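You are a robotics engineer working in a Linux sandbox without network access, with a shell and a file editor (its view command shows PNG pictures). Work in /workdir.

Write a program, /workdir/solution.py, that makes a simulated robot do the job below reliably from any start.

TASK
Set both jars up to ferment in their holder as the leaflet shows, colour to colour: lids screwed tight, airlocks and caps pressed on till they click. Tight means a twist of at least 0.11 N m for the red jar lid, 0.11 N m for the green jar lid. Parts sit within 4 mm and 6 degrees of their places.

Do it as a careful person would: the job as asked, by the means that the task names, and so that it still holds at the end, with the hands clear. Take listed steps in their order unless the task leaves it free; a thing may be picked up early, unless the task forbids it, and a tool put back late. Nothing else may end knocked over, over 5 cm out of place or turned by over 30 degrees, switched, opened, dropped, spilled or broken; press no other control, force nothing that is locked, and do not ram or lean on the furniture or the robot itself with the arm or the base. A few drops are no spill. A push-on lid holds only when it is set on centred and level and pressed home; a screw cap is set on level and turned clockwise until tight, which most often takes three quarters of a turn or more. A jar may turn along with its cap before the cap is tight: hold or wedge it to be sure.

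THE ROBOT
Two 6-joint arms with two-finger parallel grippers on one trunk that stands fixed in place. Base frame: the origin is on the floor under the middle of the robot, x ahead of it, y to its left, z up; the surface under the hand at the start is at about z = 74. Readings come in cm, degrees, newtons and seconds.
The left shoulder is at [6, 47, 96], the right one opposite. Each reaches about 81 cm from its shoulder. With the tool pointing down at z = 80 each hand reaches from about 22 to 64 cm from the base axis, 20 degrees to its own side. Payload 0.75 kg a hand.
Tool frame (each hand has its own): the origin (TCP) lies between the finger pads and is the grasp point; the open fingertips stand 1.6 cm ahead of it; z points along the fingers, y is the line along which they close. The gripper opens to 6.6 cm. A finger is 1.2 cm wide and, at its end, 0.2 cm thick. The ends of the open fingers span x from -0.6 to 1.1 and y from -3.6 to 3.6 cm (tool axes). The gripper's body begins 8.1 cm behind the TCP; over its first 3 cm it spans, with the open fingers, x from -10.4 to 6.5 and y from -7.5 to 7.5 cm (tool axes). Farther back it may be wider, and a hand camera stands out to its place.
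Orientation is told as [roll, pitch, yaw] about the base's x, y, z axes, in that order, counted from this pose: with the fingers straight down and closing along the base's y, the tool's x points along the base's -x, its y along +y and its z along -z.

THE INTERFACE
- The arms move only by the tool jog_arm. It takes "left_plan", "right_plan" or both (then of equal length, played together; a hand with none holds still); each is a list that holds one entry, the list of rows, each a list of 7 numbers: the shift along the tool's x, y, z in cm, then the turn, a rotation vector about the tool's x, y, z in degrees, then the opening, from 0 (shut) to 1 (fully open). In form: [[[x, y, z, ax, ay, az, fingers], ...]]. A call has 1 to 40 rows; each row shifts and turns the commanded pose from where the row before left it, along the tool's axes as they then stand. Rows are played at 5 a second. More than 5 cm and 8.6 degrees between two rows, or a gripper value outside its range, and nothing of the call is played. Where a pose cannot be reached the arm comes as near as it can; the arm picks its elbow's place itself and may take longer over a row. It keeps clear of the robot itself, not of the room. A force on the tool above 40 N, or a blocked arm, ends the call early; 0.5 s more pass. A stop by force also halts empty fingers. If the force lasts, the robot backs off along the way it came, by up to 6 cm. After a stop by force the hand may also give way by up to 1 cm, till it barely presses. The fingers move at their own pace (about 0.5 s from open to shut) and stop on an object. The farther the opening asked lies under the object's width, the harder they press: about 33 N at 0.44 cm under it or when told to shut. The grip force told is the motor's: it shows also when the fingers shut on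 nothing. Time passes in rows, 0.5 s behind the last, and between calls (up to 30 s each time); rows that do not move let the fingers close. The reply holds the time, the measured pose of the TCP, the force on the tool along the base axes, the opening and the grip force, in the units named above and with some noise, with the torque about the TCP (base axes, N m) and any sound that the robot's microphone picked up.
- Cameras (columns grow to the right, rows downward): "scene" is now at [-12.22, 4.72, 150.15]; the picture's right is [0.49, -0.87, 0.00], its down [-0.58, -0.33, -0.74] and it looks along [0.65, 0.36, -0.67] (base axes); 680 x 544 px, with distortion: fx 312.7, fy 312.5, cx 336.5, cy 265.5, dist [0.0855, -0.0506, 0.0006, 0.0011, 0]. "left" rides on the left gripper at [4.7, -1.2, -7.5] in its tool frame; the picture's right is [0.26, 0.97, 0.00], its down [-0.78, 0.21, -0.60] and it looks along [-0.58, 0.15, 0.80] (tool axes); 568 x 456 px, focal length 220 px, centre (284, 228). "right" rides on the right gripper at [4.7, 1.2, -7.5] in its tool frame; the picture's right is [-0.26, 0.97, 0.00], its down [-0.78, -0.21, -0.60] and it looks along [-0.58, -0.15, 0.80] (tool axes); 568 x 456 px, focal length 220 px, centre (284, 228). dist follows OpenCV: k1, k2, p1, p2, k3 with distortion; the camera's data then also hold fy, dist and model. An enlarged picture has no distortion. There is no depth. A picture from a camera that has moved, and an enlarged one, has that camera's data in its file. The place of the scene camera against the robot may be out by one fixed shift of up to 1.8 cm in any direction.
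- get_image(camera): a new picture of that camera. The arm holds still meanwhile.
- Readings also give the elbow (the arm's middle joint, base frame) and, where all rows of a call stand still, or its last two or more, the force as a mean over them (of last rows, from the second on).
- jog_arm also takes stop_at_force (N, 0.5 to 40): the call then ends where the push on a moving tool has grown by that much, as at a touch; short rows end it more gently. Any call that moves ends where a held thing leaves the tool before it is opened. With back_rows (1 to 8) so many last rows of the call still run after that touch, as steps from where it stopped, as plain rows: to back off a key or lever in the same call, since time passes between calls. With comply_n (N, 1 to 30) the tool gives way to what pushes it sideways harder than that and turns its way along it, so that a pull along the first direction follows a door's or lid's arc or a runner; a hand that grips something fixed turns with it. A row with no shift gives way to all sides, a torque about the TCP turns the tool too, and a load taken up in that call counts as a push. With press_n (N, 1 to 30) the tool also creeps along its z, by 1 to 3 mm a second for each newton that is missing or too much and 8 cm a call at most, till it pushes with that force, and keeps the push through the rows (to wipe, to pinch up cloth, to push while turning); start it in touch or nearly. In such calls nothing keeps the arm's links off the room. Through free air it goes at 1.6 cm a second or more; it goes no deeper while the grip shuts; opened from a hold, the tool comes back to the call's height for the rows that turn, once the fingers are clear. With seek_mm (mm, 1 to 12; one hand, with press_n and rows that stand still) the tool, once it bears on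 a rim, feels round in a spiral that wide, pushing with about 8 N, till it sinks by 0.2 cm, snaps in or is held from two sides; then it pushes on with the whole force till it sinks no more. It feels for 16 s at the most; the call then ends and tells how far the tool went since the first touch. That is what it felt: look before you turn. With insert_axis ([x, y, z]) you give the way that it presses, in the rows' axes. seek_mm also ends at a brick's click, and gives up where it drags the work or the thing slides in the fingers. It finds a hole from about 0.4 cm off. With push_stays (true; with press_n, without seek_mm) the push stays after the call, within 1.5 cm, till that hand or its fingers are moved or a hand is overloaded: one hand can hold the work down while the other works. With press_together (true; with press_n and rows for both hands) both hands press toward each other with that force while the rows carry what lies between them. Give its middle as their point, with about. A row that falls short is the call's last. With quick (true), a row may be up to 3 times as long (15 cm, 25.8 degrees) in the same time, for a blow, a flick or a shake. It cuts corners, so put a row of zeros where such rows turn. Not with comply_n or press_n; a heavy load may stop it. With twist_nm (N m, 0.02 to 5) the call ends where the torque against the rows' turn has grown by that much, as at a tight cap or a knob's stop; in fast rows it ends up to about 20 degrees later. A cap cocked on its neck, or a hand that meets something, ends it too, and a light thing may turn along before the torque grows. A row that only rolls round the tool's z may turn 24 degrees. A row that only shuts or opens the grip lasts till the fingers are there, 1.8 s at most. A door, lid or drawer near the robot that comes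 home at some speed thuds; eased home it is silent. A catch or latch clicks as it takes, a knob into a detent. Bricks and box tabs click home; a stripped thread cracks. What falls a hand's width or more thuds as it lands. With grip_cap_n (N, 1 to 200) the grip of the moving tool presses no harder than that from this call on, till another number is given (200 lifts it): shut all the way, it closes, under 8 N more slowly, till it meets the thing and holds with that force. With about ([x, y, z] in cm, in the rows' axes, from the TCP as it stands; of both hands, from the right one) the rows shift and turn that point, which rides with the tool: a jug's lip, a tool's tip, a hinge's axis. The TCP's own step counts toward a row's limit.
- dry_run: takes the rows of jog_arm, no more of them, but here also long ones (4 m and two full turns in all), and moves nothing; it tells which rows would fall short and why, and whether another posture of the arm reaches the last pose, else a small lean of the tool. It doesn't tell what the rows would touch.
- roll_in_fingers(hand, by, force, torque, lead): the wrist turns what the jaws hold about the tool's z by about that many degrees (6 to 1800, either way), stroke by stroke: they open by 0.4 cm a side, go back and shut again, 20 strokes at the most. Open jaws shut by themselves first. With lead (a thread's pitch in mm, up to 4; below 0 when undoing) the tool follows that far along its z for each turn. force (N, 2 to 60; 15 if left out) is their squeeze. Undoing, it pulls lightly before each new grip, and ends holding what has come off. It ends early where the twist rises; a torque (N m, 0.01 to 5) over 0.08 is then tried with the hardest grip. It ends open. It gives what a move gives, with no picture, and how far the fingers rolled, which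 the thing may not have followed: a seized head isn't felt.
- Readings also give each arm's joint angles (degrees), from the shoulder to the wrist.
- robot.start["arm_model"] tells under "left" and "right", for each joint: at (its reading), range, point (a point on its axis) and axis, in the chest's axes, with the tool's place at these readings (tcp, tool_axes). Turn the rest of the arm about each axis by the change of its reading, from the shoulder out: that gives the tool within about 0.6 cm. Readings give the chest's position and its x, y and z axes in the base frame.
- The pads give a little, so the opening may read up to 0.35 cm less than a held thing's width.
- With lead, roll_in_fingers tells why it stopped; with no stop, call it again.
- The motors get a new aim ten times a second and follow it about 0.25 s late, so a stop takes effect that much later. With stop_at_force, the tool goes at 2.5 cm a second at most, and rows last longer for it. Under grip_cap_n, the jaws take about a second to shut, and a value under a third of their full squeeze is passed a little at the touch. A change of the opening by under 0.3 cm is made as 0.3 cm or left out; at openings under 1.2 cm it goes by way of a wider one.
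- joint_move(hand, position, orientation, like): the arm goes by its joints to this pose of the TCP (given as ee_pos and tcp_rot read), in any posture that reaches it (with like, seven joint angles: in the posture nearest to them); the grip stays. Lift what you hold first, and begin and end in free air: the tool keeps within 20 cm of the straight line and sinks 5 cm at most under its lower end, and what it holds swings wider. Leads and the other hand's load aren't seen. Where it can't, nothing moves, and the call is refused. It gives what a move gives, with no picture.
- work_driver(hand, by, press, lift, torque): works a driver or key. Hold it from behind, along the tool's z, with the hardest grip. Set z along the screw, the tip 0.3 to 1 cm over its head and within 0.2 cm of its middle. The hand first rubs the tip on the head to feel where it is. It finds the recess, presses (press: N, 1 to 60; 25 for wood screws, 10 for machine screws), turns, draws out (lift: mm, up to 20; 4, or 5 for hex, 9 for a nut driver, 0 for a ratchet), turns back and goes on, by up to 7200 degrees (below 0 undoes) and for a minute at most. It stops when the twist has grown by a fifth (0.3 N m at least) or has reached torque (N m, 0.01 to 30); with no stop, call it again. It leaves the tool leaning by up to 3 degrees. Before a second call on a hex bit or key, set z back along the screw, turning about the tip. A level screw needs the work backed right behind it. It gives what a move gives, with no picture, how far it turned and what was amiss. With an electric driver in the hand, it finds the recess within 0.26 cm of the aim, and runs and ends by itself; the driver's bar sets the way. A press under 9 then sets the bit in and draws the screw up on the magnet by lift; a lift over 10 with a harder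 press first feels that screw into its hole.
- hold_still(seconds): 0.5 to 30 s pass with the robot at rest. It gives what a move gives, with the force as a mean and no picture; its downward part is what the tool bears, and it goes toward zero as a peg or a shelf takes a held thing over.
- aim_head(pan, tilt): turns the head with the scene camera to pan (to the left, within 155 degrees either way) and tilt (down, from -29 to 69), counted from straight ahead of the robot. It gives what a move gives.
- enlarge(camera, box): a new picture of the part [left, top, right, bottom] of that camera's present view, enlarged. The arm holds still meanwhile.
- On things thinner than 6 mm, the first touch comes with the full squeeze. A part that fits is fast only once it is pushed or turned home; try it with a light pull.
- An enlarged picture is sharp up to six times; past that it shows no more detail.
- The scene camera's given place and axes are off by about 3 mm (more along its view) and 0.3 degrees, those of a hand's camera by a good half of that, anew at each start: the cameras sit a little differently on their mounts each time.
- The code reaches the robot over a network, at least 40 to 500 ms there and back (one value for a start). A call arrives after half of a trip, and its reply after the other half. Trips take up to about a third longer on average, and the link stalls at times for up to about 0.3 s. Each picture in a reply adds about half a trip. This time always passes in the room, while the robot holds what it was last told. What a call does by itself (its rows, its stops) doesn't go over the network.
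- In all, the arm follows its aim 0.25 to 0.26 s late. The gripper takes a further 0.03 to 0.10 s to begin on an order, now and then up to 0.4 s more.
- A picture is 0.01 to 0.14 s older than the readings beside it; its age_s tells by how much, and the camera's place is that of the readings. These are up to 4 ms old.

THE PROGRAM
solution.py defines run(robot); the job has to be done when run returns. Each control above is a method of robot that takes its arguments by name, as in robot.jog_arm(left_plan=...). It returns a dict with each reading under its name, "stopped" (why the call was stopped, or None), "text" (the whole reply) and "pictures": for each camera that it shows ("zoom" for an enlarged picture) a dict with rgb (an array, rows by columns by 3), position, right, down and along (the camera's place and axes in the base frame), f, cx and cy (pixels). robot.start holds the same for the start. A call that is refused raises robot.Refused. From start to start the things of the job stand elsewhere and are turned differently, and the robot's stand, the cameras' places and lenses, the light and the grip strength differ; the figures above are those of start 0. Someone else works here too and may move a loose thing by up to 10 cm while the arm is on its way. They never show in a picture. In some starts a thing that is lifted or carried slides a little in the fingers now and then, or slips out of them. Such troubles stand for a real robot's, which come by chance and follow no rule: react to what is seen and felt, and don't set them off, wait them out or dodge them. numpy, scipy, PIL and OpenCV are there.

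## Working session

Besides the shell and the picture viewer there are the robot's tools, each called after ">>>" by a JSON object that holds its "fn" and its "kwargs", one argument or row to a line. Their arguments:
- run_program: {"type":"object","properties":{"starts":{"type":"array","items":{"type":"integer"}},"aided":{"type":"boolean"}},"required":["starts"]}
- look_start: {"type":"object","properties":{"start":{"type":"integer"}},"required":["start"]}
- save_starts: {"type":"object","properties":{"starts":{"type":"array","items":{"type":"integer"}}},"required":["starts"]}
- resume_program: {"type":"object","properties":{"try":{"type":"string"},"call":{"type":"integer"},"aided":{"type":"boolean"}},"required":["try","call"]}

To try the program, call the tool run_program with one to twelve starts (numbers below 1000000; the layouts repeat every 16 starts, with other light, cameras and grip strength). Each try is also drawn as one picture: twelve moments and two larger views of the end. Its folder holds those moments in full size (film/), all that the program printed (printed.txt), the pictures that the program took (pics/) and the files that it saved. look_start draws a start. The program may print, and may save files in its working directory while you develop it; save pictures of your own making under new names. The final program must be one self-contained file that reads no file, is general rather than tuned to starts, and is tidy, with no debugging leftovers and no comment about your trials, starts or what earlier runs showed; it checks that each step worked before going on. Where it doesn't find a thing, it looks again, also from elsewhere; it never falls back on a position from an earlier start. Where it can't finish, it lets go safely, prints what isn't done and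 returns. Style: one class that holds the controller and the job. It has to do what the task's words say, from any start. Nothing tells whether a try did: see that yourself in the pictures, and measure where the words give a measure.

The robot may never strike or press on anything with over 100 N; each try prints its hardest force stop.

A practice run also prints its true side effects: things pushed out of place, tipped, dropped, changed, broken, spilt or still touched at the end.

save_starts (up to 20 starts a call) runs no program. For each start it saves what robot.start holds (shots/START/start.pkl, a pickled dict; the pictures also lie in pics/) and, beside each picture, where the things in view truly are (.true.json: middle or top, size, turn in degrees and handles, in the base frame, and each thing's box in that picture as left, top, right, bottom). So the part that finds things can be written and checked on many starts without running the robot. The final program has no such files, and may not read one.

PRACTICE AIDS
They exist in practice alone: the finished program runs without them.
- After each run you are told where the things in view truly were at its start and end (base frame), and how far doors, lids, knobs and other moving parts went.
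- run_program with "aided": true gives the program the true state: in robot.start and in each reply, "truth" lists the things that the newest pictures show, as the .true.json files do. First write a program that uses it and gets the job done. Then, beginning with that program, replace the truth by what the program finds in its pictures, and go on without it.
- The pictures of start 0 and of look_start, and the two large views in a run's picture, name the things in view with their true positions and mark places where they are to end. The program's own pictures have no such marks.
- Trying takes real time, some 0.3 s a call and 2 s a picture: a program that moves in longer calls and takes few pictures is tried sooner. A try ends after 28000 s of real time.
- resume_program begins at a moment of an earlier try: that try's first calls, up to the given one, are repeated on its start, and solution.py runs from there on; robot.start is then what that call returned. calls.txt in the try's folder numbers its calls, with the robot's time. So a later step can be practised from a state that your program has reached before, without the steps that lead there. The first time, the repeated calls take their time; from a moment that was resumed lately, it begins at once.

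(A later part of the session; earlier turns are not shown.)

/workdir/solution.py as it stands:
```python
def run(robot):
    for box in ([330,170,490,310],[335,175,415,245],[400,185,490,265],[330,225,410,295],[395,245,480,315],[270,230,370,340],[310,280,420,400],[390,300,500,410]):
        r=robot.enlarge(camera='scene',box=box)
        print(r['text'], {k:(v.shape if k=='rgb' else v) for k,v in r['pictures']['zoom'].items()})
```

>>> {"fn": "run_program", "kwargs": {
  "starts": [0]
}}

```text
start 0: the program ran to its end; ended at 6 s after 8 calls; force stops 0; side effects: none; picture: runs/003_start0/film.png
truly, at the start (base frame, cm): jar holder middle [44.5, 27.3, 75.5], turned -4.0 degrees; beet jar middle [51.8, 39.1, 79.7], turned -13.0 degrees; glass weight middle [32.9, 43.2, 75.4], turned 143.0 degrees; airlock float middle [38.7, 13.2, 75.6], turned 77.0 degrees; bean jar middle [56.4, 54.3, 79.7], turned 40.0 degrees; glass weight middle [40.5, 46.8, 75.4], turned 112.0 degrees; airlock float middle [49.3, 4.3, 75.6], turned -167.0 degrees; red jar lid middle [51.3, 11.2, 75.4], turned -27.0 degrees; red airlock middle [42.4, -5.7, 75.6], turned -78.0 degrees; red airlock cap middle [28.0, 31.7, 74.6], turned 139.0 degrees; green jar lid middle [46.5, 55.3, 75.4], turned 165.0 degrees; green airlock middle [26.2, 18.7, 75.6], turned 67.0 degrees; green airlock cap middle [30.4, 5.5, 74.6], turned 119.0 degrees; drying block middle [40.1, 2.3, 75.0], turned -71.0 degrees; square slider middle [41.0, 66.5, 75.5], turned -96.0 degrees; hub nut middle [31.5, 68.0, 74.8], turned 0.0 degrees
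truly, at the end (base frame, cm): jar holder middle [44.5, 27.3, 75.5], turned -4.0 degrees; beet jar middle [51.8, 39.1, 79.7], turned -13.0 degrees; glass weight middle [32.9, 43.2, 75.4], turned 143.0 degrees; airlock float middle [38.7, 13.2, 75.6], turned 77.0 degrees; bean jar middle [56.4, 54.3, 79.7], turned 40.0 degrees; glass weight middle [40.5, 46.8, 75.4], turned 112.0 degrees; airlock float middle [49.3, 4.3, 75.6], turned -167.0 degrees; red jar lid middle [51.3, 11.2, 75.4], turned -27.0 degrees; red airlock middle [42.4, -5.7, 75.6], turned -78.0 degrees; red airlock cap middle [28.0, 31.7, 74.6], turned 139.0 degrees; green jar lid middle [46.5, 55.3, 75.4], turned 165.0 degrees; green airlock middle [26.2, 18.7, 75.6], turned 67.0 degrees; green airlock cap middle [30.4, 5.5, 74.6], turned 119.0 degrees; drying block middle [40.1, 2.3, 75.0], turned -71.0 degrees; square slider middle [41.0, 66.5, 75.5], turned -96.0 degrees; hub nut middle [31.5, 68.0, 74.8], turned 0.0 degrees
3.91 times; it has an f, cx and cy of its own {'position': array([-12.22,   4.73, 150.15]), 'right': array([ 0.4872, -0.8733,  0.    ]), 'down': array([-0.5834, -0.3255, -0.7441]), 'along': array([ 0.6498,  0.3626, -0.6681]), 'f': 1223.4, 'cx': 58.0, 'cy': 371.2, 'age_s': 0.07, 'rgb': (545, 680, 3)}
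7.84 times; it has an f, cx and cy of its own {'position': array([-12.22,   4.72, 150.15]), 'right': array([ 0.4872, -0.8733,  0.    ]), 'down': array([-0.5834, -0.3255, -0.7441]), 'along': array([ 0.6498,  0.3626, -0.6681]), 'f': 2451.8, 'cx': 39.8, 'cy': 705.2, 'age_s': 0.064, 'rgb': (545, 680, 3)}
6.87 times; it has an f, cx and cy of its own {'position': array([-12.22,   4.72, 150.15]), 'right': array([ 0.4872, -0.8733,  0.    ]), 'down': array([-0.5834, -0.3255, -0.7441]), 'along': array([ 0.6498,  0.3626, -0.6681]), 'f': 2146.7, 'cx': -393.2, 'cy': 548.4, 'age_s': 0.065, 'rgb': (545, 680, 3)}
7.80 times; it has an f, cx and cy of its own {'position': array([-12.22,   4.72, 150.15]), 'right': array([ 0.4872, -0.8733,  0.    ]), 'down': array([-0.5834, -0.3255, -0.7441]), 'along': array([ 0.6498,  0.3626, -0.6681]), 'f': 2438.7, 'cx': 80.3, 'cy': 315.4, 'age_s': 0.082, 'rgb': (545, 680, 3)}
7.83 times; it has an f, cx and cy of its own {'position': array([-12.22,   4.72, 150.15]), 'right': array([ 0.4872, -0.8733,  0.    ]), 'down': array([-0.5834, -0.3255, -0.7441]), 'along': array([ 0.6498,  0.3626, -0.6681]), 'f': 2448.5, 'cx': -440.1, 'cy': 159.8, 'age_s': 0.083, 'rgb': (545, 680, 3)}
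4.97 times; it has an f, cx and cy of its own {'position': array([-12.22,   4.72, 150.15]), 'right': array([ 0.4872, -0.8733,  0.    ]), 'down': array([-0.5834, -0.3255, -0.7441]), 'along': array([ 0.6498,  0.3626, -0.6681]), 'f': 1555.3, 'cx': 421.5, 'cy': 176.6, 'age_s': 0.074, 'rgb': (545, 680, 3)}
4.61 times; it has an f, cx and cy of its own {'position': array([-12.22,   4.72, 150.15]), 'right': array([ 0.4872, -0.8733,  0.    ]), 'down': array([-0.5834, -0.3255, -0.7441]), 'along': array([ 0.6498,  0.3626, -0.6681]), 'f': 1441.3, 'cx': 209.7, 'cy': -66.3, 'age_s': 0.078, 'rgb': (545, 680, 3)}
5.04 times; it has an f, cx and cy of its own {'position': array([-12.22,   4.72, 150.15]), 'right': array([ 0.4872, -0.8733,  0.    ]), 'down': array([-0.5834, -0.3255, -0.7441]), 'along': array([ 0.6498,  0.3626, -0.6681]), 'f': 1575.4, 'cx': -195.5, 'cy': -170.1, 'age_s': 0.068, 'rgb': (545, 680, 3)}
```

```bash
cd /workdir; ls -R runs/003_start0; cat runs/003_start0/calls.txt
```

```text
runs/003_start0:
calls.txt
film
film.png
pics
printed.txt
solution.py

runs/003_start0/film:
00_0s.png
01_0s.png
02_0s.png
03_5s.png
04_5s.png
05_5s.png
06_5s.png
07_5s.png
08_5s.png
09_6s.png
10_6s.png
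11_6s.png

runs/003_start0/pics:
000_left.json
000_left.png
000_right.json
000_right.png
000_scene.json
000_scene.png
001_zoom.json
001_zoom.png
002_zoom.json
002_zoom.png
003_zoom.json
003_zoom.png
004_zoom.json
004_zoom.png
005_zoom.json
005_zoom.png
006_zoom.json
006_zoom.png
007_zoom.json
007_zoom.png
008_zoom.json
008_zoom.png
1 0.2 s enlarge
2 0.9 s enlarge
3 1.7 s enlarge
4 2.5 s enlarge
5 3.2 s enlarge
6 3.9 s enlarge
7 4.6 s enlarge
8 5.3 s enlarge
```

View /workdir/runs/003_start0/film.png

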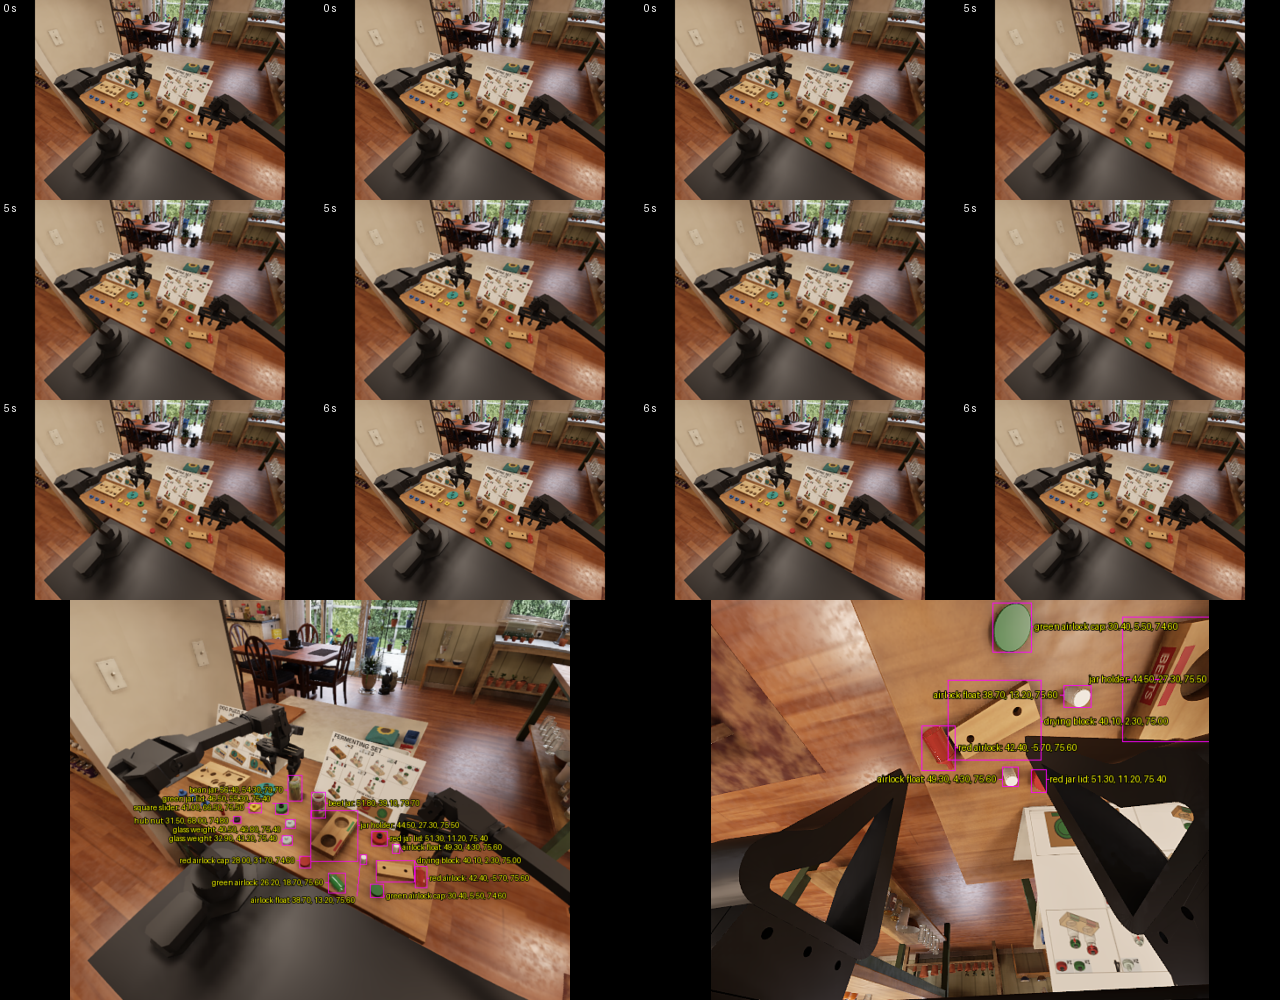

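View /workdir/runs/003_start0/pics/001_zoom.png

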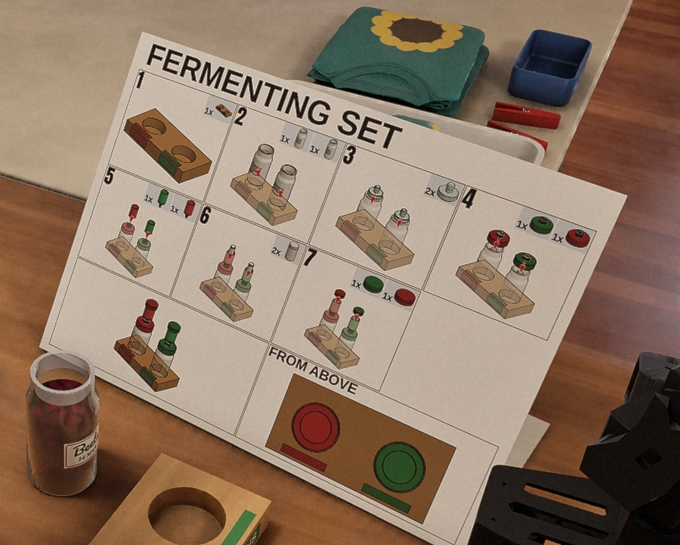

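```bash
cd /workdir/runs/003_start0/pics; python3 - <<'E'
import cv2,numpy as np
I=[cv2.imread(f'00{i}_zoom.png') for i in range(2,9)]
cv2.imwrite('/workdir/pics/a.png',np.vstack([np.hstack(I[0:2]),np.hstack(I[2:4])]))
cv2.imwrite('/workdir/pics/b.png',np.vstack([np.hstack(I[4:6]),np.hstack([I[6],I[6]*0])]))
E
```

```text
(no output)
```

View /workdir/pics/a.png

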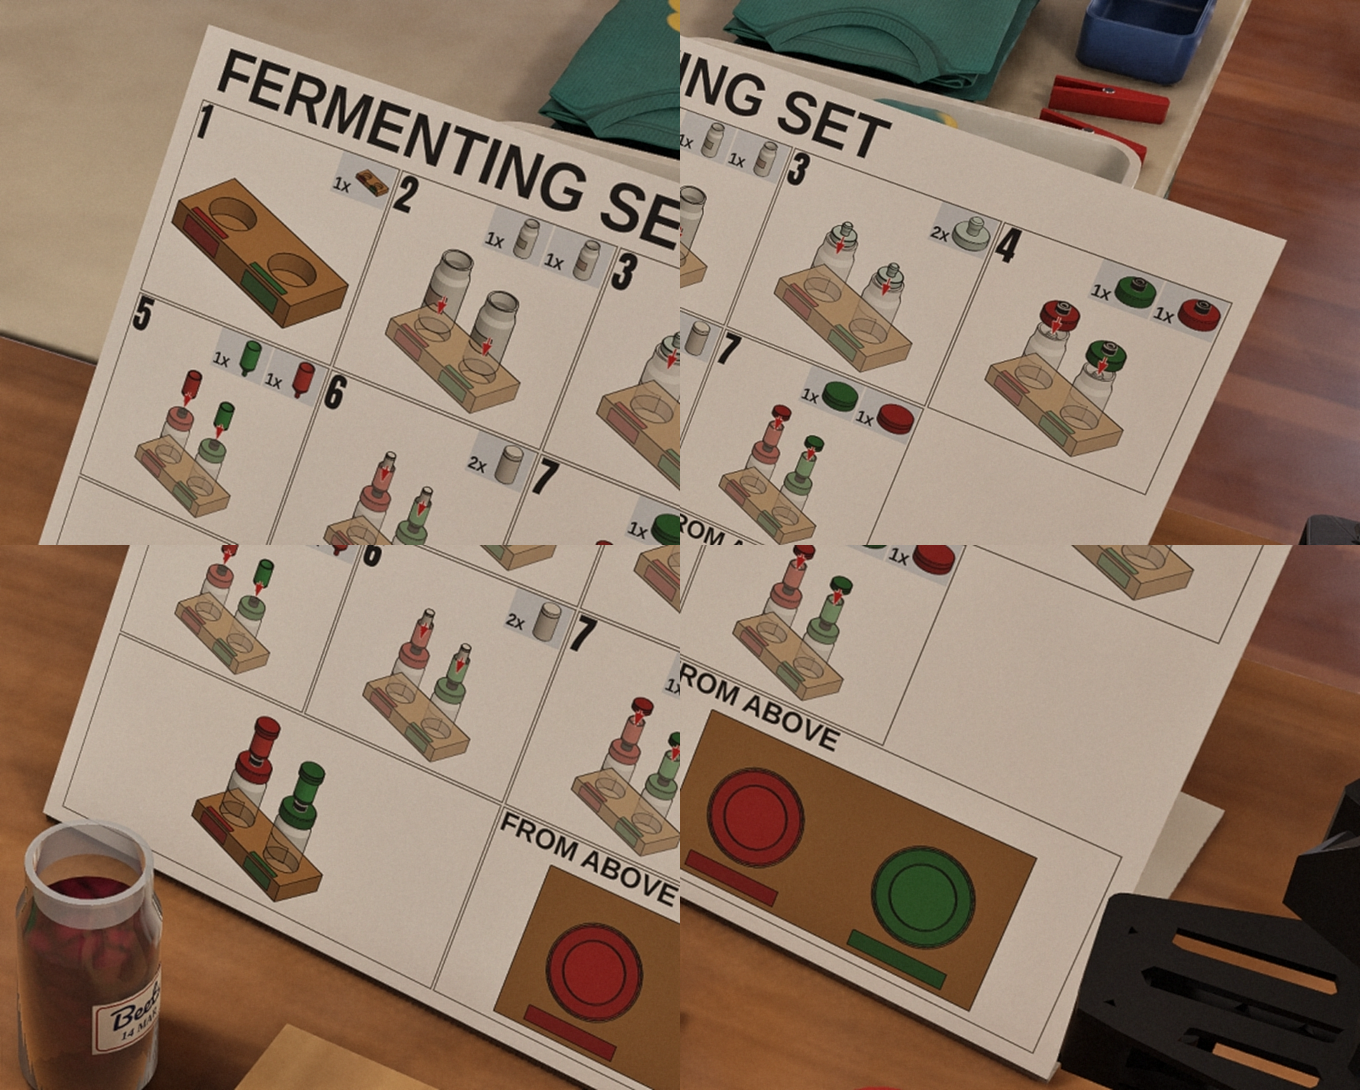

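View /workdir/pics/b.png

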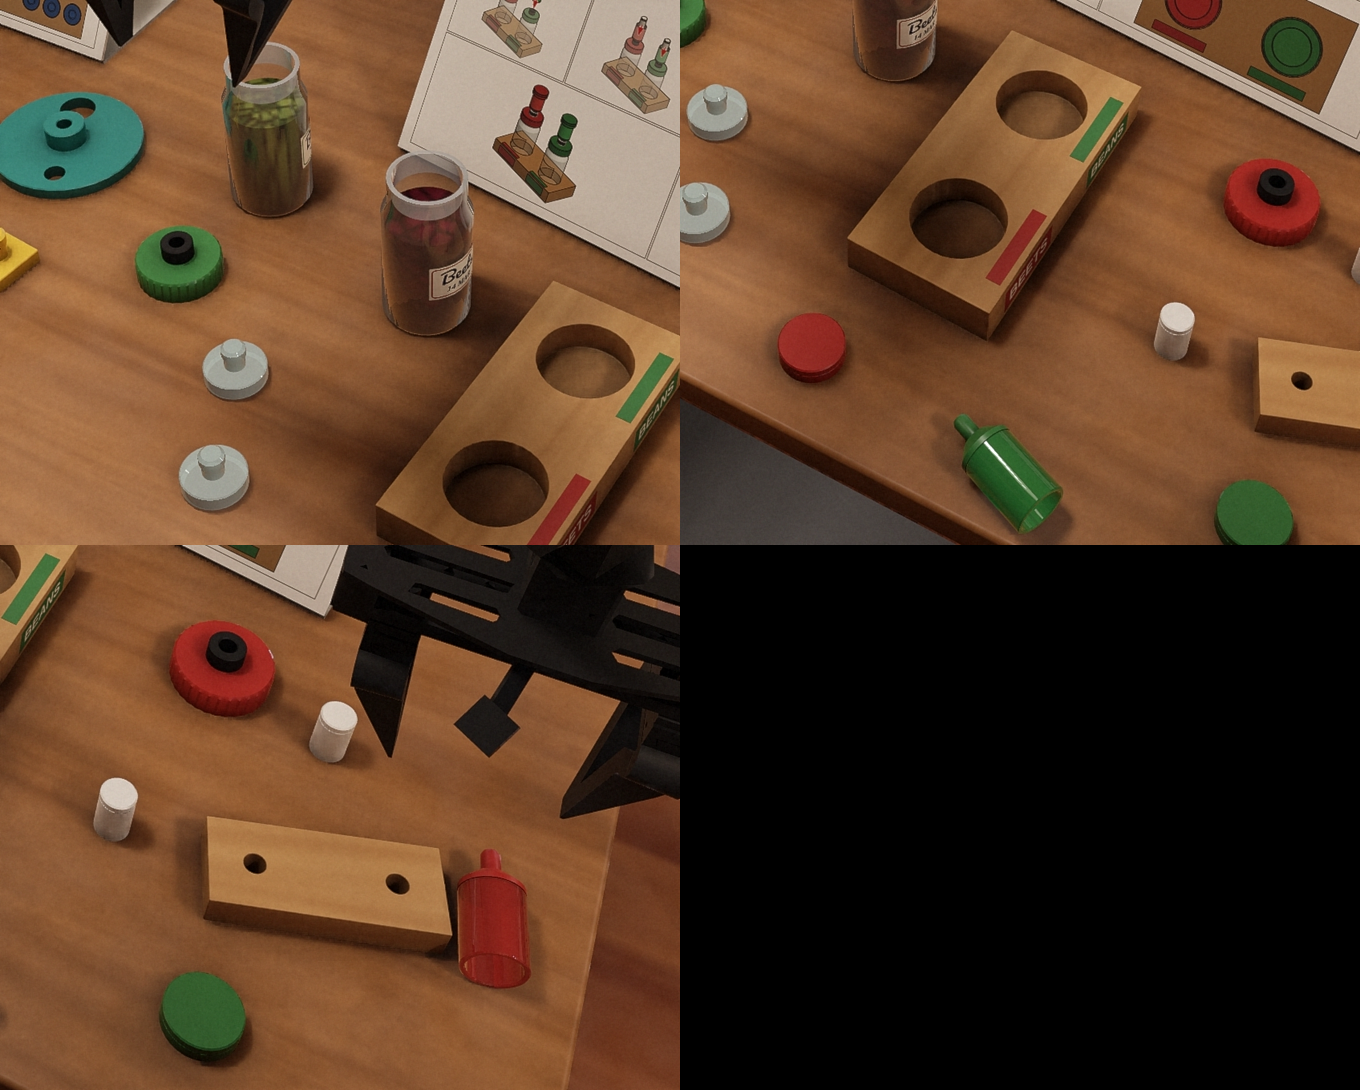

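```bash
cd /workdir; python3 - <<'E'
import pickle,json,numpy as np
np.set_printoptions(precision=2,suppress=True,linewidth=200)
for s in range(16):
    d=pickle.load(open(f'shots/{s}/start.pkl','rb'))
    P=d['pictures']
    seen={}
    for c in ('scene','left','right'):
        for t in json.load(open(f'/workdir/shots/{s}/pics/000_{c}.true.json'))['things']:
            seen[(t['name'],tuple(t['centre']))]=t
    h=[t for t in seen.values() if t['name']=='jar holder'][0]
    u=np.array([np.cos(np.radians(h['yaw'])),np.sin(np.radians(h['yaw']))])
    H=[np.array(h['centre'][:2])+k*5.5*u for k in(-1,1)]
    print(s,d['arm_model']['left']['point'][0],P['scene']['position'],P['scene']['rgb'].shape,P['scene']['f'],P['scene'].get('dist'),P['left']['rgb'].shape,P['left']['f'],P['left'].get('dist'),d['head pan, tilt'],
      'L',np.array([np.hypot(*(x-[6,47])) for x in H]),'R',np.array([np.hypot(*(x-[6,-47])) for x in H]), d['left_ee_pos'],d['right_ee_pos'])
import cv2
I=[cv2.resize(cv2.imread(f'shots/{s}/pics/000_scene.png'),(480,384)) for s in range(16)]
cv2.imwrite('pics/a.png',np.vstack([np.hstack(I[i*4:i*4+4]) for i in range(4)]))
E
```

```text
0 [6.0, 47.0, -4.8] [-12.22   4.72 150.15] (544, 680, 3) 312.7 [ 0.09 -0.05  0.    0.    0.  ] (456, 568, 3) 220.2 None [29.2, 41.9] L [38.25 48.35] R [81.65 86.01] [36.69, 44.39, 104.72] [35.29, -2.08, 95.74]
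1 [6.0, 47.0, -4.8] [-12.44   1.87 148.34] (544, 680, 3) 356.1 [ 0.09 -0.05  0.    0.    0.  ] (456, 568, 3) 220.2 None [12.7, 53.2] L [60.28 68.38] R [68.89 76.79] [31.82, 15.59, 106.2] [32.65, -13.64, 102.85]
2 [6.0, 47.0, -4.8] [-11.76   2.67 149.53] (544, 680, 3) 325.8 [ 0.09 -0.05  0.    0.    0.  ] (456, 568, 3) 220.2 None [16.6, 45.6] L [57.6  61.67] R [75.37 64.99] [38.15, 17.09, 99.17] [37.38, -18.74, 98.69]
3 [6.0, 47.0, -4.8] [-11.92   3.22 149.55] (544, 680, 3) 311.9 [ 0.09 -0.05  0.    0.    0.  ] (456, 568, 3) 220.2 None [20.1, 45.5] L [61.51 51.13] R [69.24 67.07] [27.13, 10.19, 106.43] [31.44, -16.36, 104.76]
4 [6.0, 47.0, -4.8] [-12.9    1.26 147.72] (544, 680, 3) 311.4 [ 0.09 -0.05  0.    0.    0.  ] (456, 568, 3) 220.2 None [9.2, 57.6] L [56.   65.34] R [72.9  66.78] [32.62, 13.74, 103.77] [37.63, -18.17, 99.8]
5 [6.0, 47.0, -4.8] [-13.4    2.65 147.59] (544, 680, 3) 346.6 [ 0.09 -0.05  0.    0.    0.  ] (456, 568, 3) 220.2 None [20.0, 58.5] L [37.8  46.36] R [68.92 72.24] [43.41, 27.68, 99.47] [33.91, -10.05, 98.89]
6 [6.0, 47.0, -4.8] [-12.54   1.9  148.24] (544, 680, 3) 347.0 [ 0.09 -0.05  0.    0.    0.  ] (456, 568, 3) 220.2 None [13.1, 53.9] L [60.23 51.71] R [63.46 71.63] [43.22, 27.72, 98.22] [32.61, -13.8, 102.24]
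7 [6.0, 47.0, -4.8] [-12.33   4.47 149.77] (544, 680, 3) 310.5 [ 0.09 -0.05  0.    0.    0.  ] (456, 568, 3) 220.2 None [28.2, 44.2] L [58.74 50.92] R [82.5  74.52] [37.18, 19.18, 98.22] [27.63, -8.77, 108.18]
8 [6.0, 47.0, -4.8] [-12.36   1.56 148.35] (544, 680, 3) 357.5 [ 0.09 -0.05  0.    0.    0.  ] (456, 568, 3) 220.2 None [10.6, 53.1] L [62.16 53.96] R [72.39 79.44] [28.16, 7.11, 108.83] [35.24, -22.47, 100.04]
9 [6.0, 47.0, -4.8] [-12.99   2.44 147.92] (544, 680, 3) 314.0 [ 0.09 -0.05  0.    0.    0.  ] (456, 568, 3) 220.2 None [17.6, 56.2] L [57.52 66.89] R [76.71 83.74] [28.08, 7.37, 107.56] [33.68, -24.86, 108.45]
10 [6.0, 47.0, -4.81] [-11.93   0.86 148.77] (544, 680, 3) 326.4 [ 0.09 -0.05  0.    0.    0.  ] (456, 568, 3) 220.2 None [5.6, 50.4] L [51.28 57.97] R [71.95 62.12] [34.1, 9.54, 99.02] [37.49, -18.57, 101.25]
11 [6.0, 47.0, -4.8] [-12.15   2.05 148.75] (544, 680, 3) 310.6 [ 0.09 -0.05  0.    0.    0.  ] (456, 568, 3) 220.2 None [13.5, 50.6] L [52.1  56.93] R [77.29 67.03] [36.65, 20.26, 102.19] [38.93, -15.22, 97.94]
12 [6.0, 47.0, -4.8] [-12.93   2.66 148.06] (544, 680, 3) 340.6 [ 0.09 -0.05  0.    0.    0.  ] (456, 568, 3) 220.2 None [18.9, 55.2] L [49.76 59.16] R [72.27 65.19] [33.88, 10.25, 98.9] [36.27, -20.83, 103.27]
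13 [6.0, 47.0, -4.81] [-12.15   0.84 148.49] (544, 680, 3) 339.3 [ 0.09 -0.05  0.    0.    0.  ] (456, 568, 3) 220.2 None [5.6, 52.2] L [56.13 63.77] R [75.04 66.94] [33.5, 11.43, 103.9] [33.15, -12.43, 102.82]
14 [6.0, 47.0, -4.8] [-12.78   3.19 148.44] (544, 680, 3) 313.0 [ 0.09 -0.05  0.    0.    0.  ] (456, 568, 3) 220.2 None [22.0, 52.6] L [50.97 59.23] R [73.69 65.46] [36.56, 20.31, 98.56] [32.57, -13.79, 100.48]
15 [6.0, 47.0, -4.81] [-12.01   2.03 148.92] (544, 680, 3) 346.9 [ 0.09 -0.05  0.    0.    0.  ] (456, 568, 3) 220.2 None [13.2, 49.4] L [63.71 52.78] R [74.57 73.36] [37.73, 18.09, 98.42] [37.32, -18.97, 101.43]
```

View /workdir/pics/a.png

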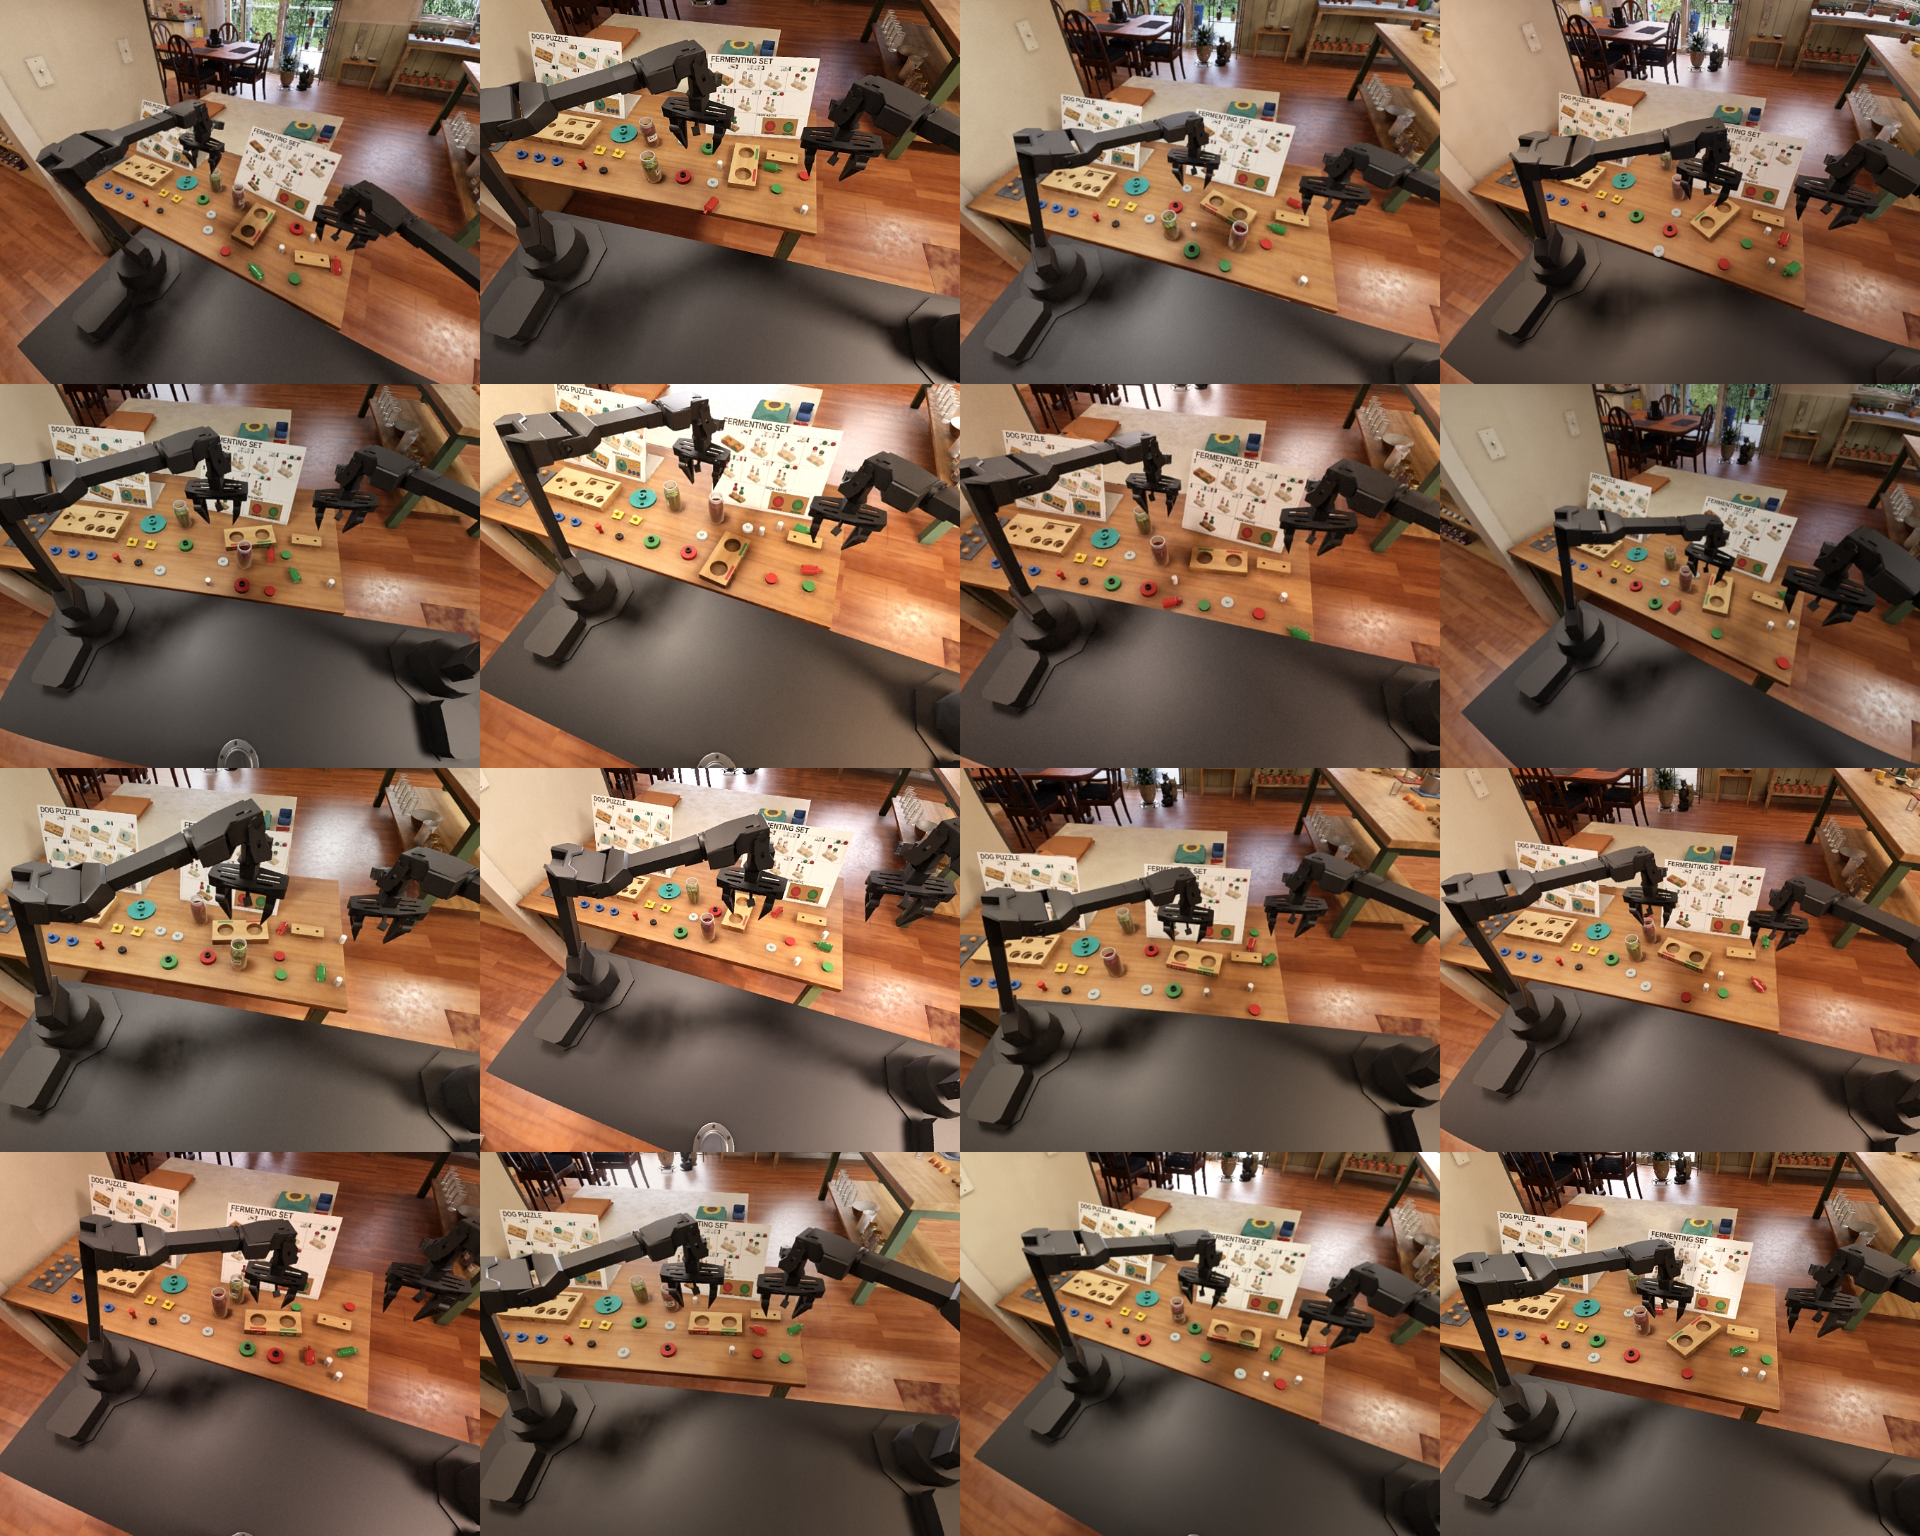

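```bash
mkdir -p /workdir/dev; cd /workdir
cat > dev/lib0.py <<'E'
import numpy as np, cv2, pickle
from scipy.spatial.transform import Rotation as Rot
np.set_printoptions(precision=2,suppress=True,linewidth=200)
R0=np.diag([-1.,1,-1])
SH={'left':np.array([6,47,96.]),'right':np.array([6,-47,96.])}
def rv(v): return Rot.from_rotvec(np.radians(v)).as_matrix()
def vr(R): return np.degrees(Rot.from_matrix(R).as_rotvec())
def toolR(az,tilt,roll=0):
    return rv([0,0,az])@rv([0,-tilt,0])@R0@rv([0,0,roll])
def azim(h,p):
    d=np.array(p)-SH[h]; return np.degrees(np.arctan2(d[1],d[0]))
class B:
    def __init__(s,robot):
        s.r=robot; s.last=robot.start; s.open={'left':1.,'right':1.}; s.log=[]
    def take(s,r,tag=''):
        if 'left_ee_pos' in r: s.last=r
        return r
    def pose(s,h):
        return np.array(s.last[h+'_ee_pos']),Rot.from_euler('xyz',s.last[h+'_tcp_rot'],degrees=True).as_matrix()@R0
    def rows(s,p0,Ra,p1,Rb,g,step=3,turn=7):
        w=vr(Ra.T@Rb); n=int(max(1,np.ceil(np.linalg.norm(p1-p0)/step),np.ceil(np.linalg.norm(w)/turn)))
        out=[];R=Ra
        for i in range(n):
            out.append([*map(float,R.T@(p1-p0)/n),*map(float,w/n),float(g)]); R=R@rv(w/n)
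        return out
    def jog(s,h,rows,**k):
        for i in range(0,len(rows),40):
            r=s.take(s.r.jog_arm(**{h+'_plan':[rows[i:i+40]]},**k))
            if r['stopped']: print('STOP',r['stopped']); break
        return r
    def go(s,h,p,R=None,step=3,turn=7,**k):
        p0,Ra=s.pose(h)
        return s.jog(h,s.rows(p0,Ra,np.array(p,float),Ra if R is None else R,s.open[h],step,turn),**k)
    def grip(s,h,g,n=3,**k):
        s.open[h]=g
        return s.jog(h,[[0,0,0,0,0,0,g]]*n,**k)
    def show(s,h,tag=''):
        p,R=s.pose(h);l=s.last
        print(tag,'t',l['time_s'],'p',p,'rot',l[h+'_tcp_rot'],'F',l[h+'_ft_force'],'T',l[h+'_torque'],'op',l[h+'_opening'],l[h+'_finger_force'],'q',l[h+'_joint angles'])
    def pic(s,cam,tag='',box=None):
        r=s.take(s.r.get_image(camera=cam) if box is None else s.r.enlarge(camera=cam,box=box))
        d={k:v for k,v in s.last.items() if k not in('pictures','arm_model')}
        p=dict(list(r['pictures'].values())[0]); d['pic']=p; d['cam']=cam; d['tag']=tag; d['truth']=r.get('truth'); s.log.append(d)
        return r
    def save(s):
        pickle.dump(s.log,open('log.pkl','wb'))
E
cat dev/lib0.py > solution.py; cat >> solution.py <<'E'
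def run(robot):
    b=B(robot); h='left'
    print([k for k in robot.start]); print(robot.start['truth'] if 'truth' in robot.start else None)
    b.show(h)
    r=b.jog(h,[[0,0,0,0,0,0,1]]); print(r['text'],list(r),list(r.get('pictures',{})))
    for i in range(3):
        b.jog(h,[[0,0,0,0,0,0,1]]); b.show(h,'zero')
    for d in ([0,0,1],[0,0,1],[0,0,-1],[0,0,-1],[0,1,0],[0,1,0],[0,-1,0],[0,-1,0],[1,0,0],[-1,0,0],[0,.1,0],[0,.1,0],[0,.1,0],[0,.1,0],[0,-.1,0],[0,-.1,0],[0,-.1,0],[0,-.1,0],[0,0,.1],[0,0,.1],[0,0,.1],[0,0,-.1],[0,0,-.1],[0,0,-.1]):
        b.jog(h,[[*d,0,0,0,1]]); b.show(h,str(d))
    r=robot.hold_still(seconds=2); b.take(r); b.show(h,'still')
    r=b.pic('left'); print(r['text'],list(r), r.get('truth'))
    b.go('right',[35,-30,100]); b.show('right')
    for p,t,ro in (([36,44,95],0,0),([40,35,95],0,0),([45,25,95],0,0),([50,20,95],0,0),([45,15,95],0,0),([45,15,95],20,0),([45,15,95],40,0),([55,15,92],40,0),([40,20,92],0,0),([40,20,92],0,60),([40,20,92],0,-60),([40,20,92],0,0),([30,35,92],0,0),([36,44,95],0,0)):
        R=toolR(azim(h,p),t,ro)
        b.go(h,p,R); b.show(h,f'{p} {t} {ro}'); print('  err',b.pose(h)[0]-p,vr(b.pose(h)[1]@R.T))
        b.pic('left')
    b.pic('scene')
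    b.save()
E
```

```text
(no output)
```

>>> {"fn": "run_program", "kwargs": {
  "starts": [0],
  "aided": true
}}

```text
start 0: the program ran to its end; ended at 81 s after 60 calls; force stops 0; side effects: none; picture: runs/004_start0/film.png
truly, at the start (base frame, cm): jar holder middle [44.5, 27.3, 75.5], turned -4.0 degrees; beet jar middle [51.8, 39.1, 79.7], turned -13.0 degrees; glass weight middle [32.9, 43.2, 75.4], turned 143.0 degrees; airlock float middle [38.7, 13.2, 75.6], turned 77.0 degrees; bean jar middle [56.4, 54.3, 79.7], turned 40.0 degrees; glass weight middle [40.5, 46.8, 75.4], turned 112.0 degrees; airlock float middle [49.3, 4.3, 75.6], turned -167.0 degrees; red jar lid middle [51.3, 11.2, 75.4], turned -27.0 degrees; red airlock middle [42.4, -5.7, 75.6], turned -78.0 degrees; red airlock cap middle [28.0, 31.7, 74.6], turned 139.0 degrees; green jar lid middle [46.5, 55.3, 75.4], turned 165.0 degrees; green airlock middle [26.2, 18.7, 75.6], turned 67.0 degrees; green airlock cap middle [30.4, 5.5, 74.6], turned 119.0 degrees; drying block middle [40.1, 2.3, 75.0], turned -71.0 degrees; square slider middle [41.0, 66.5, 75.5], turned -96.0 degrees; hub nut middle [31.5, 68.0, 74.8], turned 0.0 degrees
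truly, at the end (base frame, cm): jar holder middle [44.5, 27.3, 75.5], turned -4.0 degrees; beet jar middle [51.8, 39.1, 79.7], turned -13.0 degrees; glass weight middle [32.9, 43.2, 75.4], turned 143.0 degrees; airlock float middle [38.7, 13.2, 75.6], turned 77.0 degrees; bean jar middle [56.4, 54.3, 79.7], turned 40.0 degrees; glass weight middle [40.5, 46.8, 75.4], turned 112.0 degrees; airlock float middle [49.3, 4.3, 75.6], turned -167.0 degrees; red jar lid middle [51.3, 11.2, 75.4], turned -27.0 degrees; red airlock middle [42.4, -5.7, 75.6], turned -78.0 degrees; red airlock cap middle [28.0, 31.7, 74.6], turned 139.0 degrees; green jar lid middle [46.5, 55.3, 75.4], turned 165.0 degrees; green airlock middle [26.2, 18.7, 75.6], turned 67.0 degrees; green airlock cap middle [30.4, 5.5, 74.6], turned 119.0 degrees; square slider middle [41.0, 66.5, 75.5], turned -96.0 degrees; hub nut middle [31.5, 68.0, 74.8], turned 0.0 degrees; square slider middle [41.0, 74.5, 75.5], turned -86.0 degrees
 24.91 94.93] rot [-0.1, 0.1, -29.4] F [-4.8, 2.6, -1.4] T [-0.07, -0.11, 0.02] op 6.6 0.0 q [29.5, 19.7, 0.0, 84.4, 0.1, 76.1, 0.1]
  err [-0.06 -0.09 -0.07] [-0.04  0.14  0.03]
[50, 20, 95] 0 0 t 48.7 p [50.   19.93 94.96] rot [0.1, 0.5, -31.7] F [-6.3, 4.6, -1.2] T [-0.08, -0.09, -0.01] op 6.6 0.0 q [31.6, 34.6, 0.0, 60.0, -0.1, 85.9, -0.1]
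  err [ 0.   -0.07 -0.04] [ 0.35  0.37 -0.17]
[45, 15, 95] 0 0 t 50.9 p [45.18 14.98 93.37] rot [0.4, 1.8, -39.6] F [7.7, -5.4, -0.1] T [0.11, 0.09, 0.03] op 6.6 0.0 q [39.4, 33.6, 0.0, 64.8, -0.4, 83.5, -0.2]
  err [ 0.18 -0.02 -1.63] [ 1.45  1.13 -0.24]
[45, 15, 95] 20 0 t 53.5 p [44.99 14.91 95.2 ] rot [0.1, -20.2, -39.5] F [4.9, -2.2, 0.1] T [0.1, 0.09, 0.01] op 6.6 0.1 q [39.5, 18.0, 0.0, 89.0, -0.2, 52.9, 0.0]
  err [-0.01 -0.09  0.2 ] [-0.05 -0.21 -0.1 ]
[45, 15, 95] 40 0 t 55.8 p [44.95 14.88 95.14] rot [-0.2, -39.9, -39.5] F [4.5, -3.7, -0.4] T [0.04, 0.07, -0.04] op 6.6 0.0 q [39.4, 10.2, 0.0, 107.6, 0.7, 22.4, -0.8]
  err [-0.05 -0.12  0.14] [-0.05  0.17 -0.26]
[55, 15, 92] 40 0 t 58.2 p [54.71 15.13 93.4 ] rot [-0.2, -42.0, -33.0] F [-4.0, 3.0, -0.5] T [-0.09, -0.1, -0.02] op 6.6 0.1 q [33.1, 24.0, 0.0, 91.1, 0.4, 22.9, -0.3]
  err [-0.29  0.13  1.4 ] [-1.22 -1.59  0.02]
[40, 20, 92] 0 0 t 61.3 p [40.48 19.96 90.81] rot [0.0, 1.1, -38.2] F [2.3, -1.4, -1.1] T [-0.05, -0.11, 0.03] op 6.6 0.1 q [38.1, 21.0, 0.0, 90.6, 0.0, 69.5, -0.1]
  err [ 0.48 -0.04 -1.19] [0.68 0.86 0.25]
[40, 20, 92] 0 60 t 64.8 p [40.02 19.87 92.17] rot [-0.1, 0.0, -98.1] F [4.4, -4.5, -1.3] T [-0.06, -0.14, -0.02] op 6.6 0.0 q [38.6, 19.0, 0.0, 91.1, 0.0, 70.1, -59.6]
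  err [ 0.02 -0.13  0.17] [0.01 0.1  0.35]
[40, 20, 92] 0 -60 t 70.1 p [39.84 20.1  92.12] rot [0.2, 0.1, 21.1] F [4.5, -2.7, -0.6] T [0.02, 0.1, -0.02] op 6.6 0.0 q [38.5, 18.5, 0.0, 91.8, 0.0, 69.9, 59.5]
  err [-0.16  0.1   0.12] [ 0.15  0.17 -0.45]
[40, 20, 92] 0 0 t 73.6 p [39.84 20.1  92.15] rot [0.0, 0.1, -37.8] F [1.4, -0.5, -1.3] T [0.0, 0.04, 0.0] op 6.6 0.2 q [38.5, 18.5, 0.0, 91.9, 0.0, 69.8, 0.6]
  err [-0.16  0.1   0.15] [0.06 0.08 0.65]
[30, 35, 92] 0 0 t 76.5 p [30.53 34.76 92.14] rot [-0.5, -0.7, -27.3] F [3.5, -1.6, -0.1] T [0.04, -0.01, -0.02] op 6.6 0.0 q [26.1, -9.6, 0.0, 128.4, 0.6, 60.5, -1.5]
  err [ 0.53 -0.24  0.14] [-0.76 -0.4  -0.74]
[36, 44, 95] 0 0 t 79.1 p [35.36 43.97 95.17] rot [-0.6, -0.8, -6.0] F [-3.3, 0.0, -1.0] T [-0.03, -0.12, 0.0] op 6.6 0.1 q [5.5, -8.4, 0.0, 120.8, 0.7, 66.9, -0.9]
  err [-0.64 -0.03  0.17] [-0.68 -0.73 -0.29]
```

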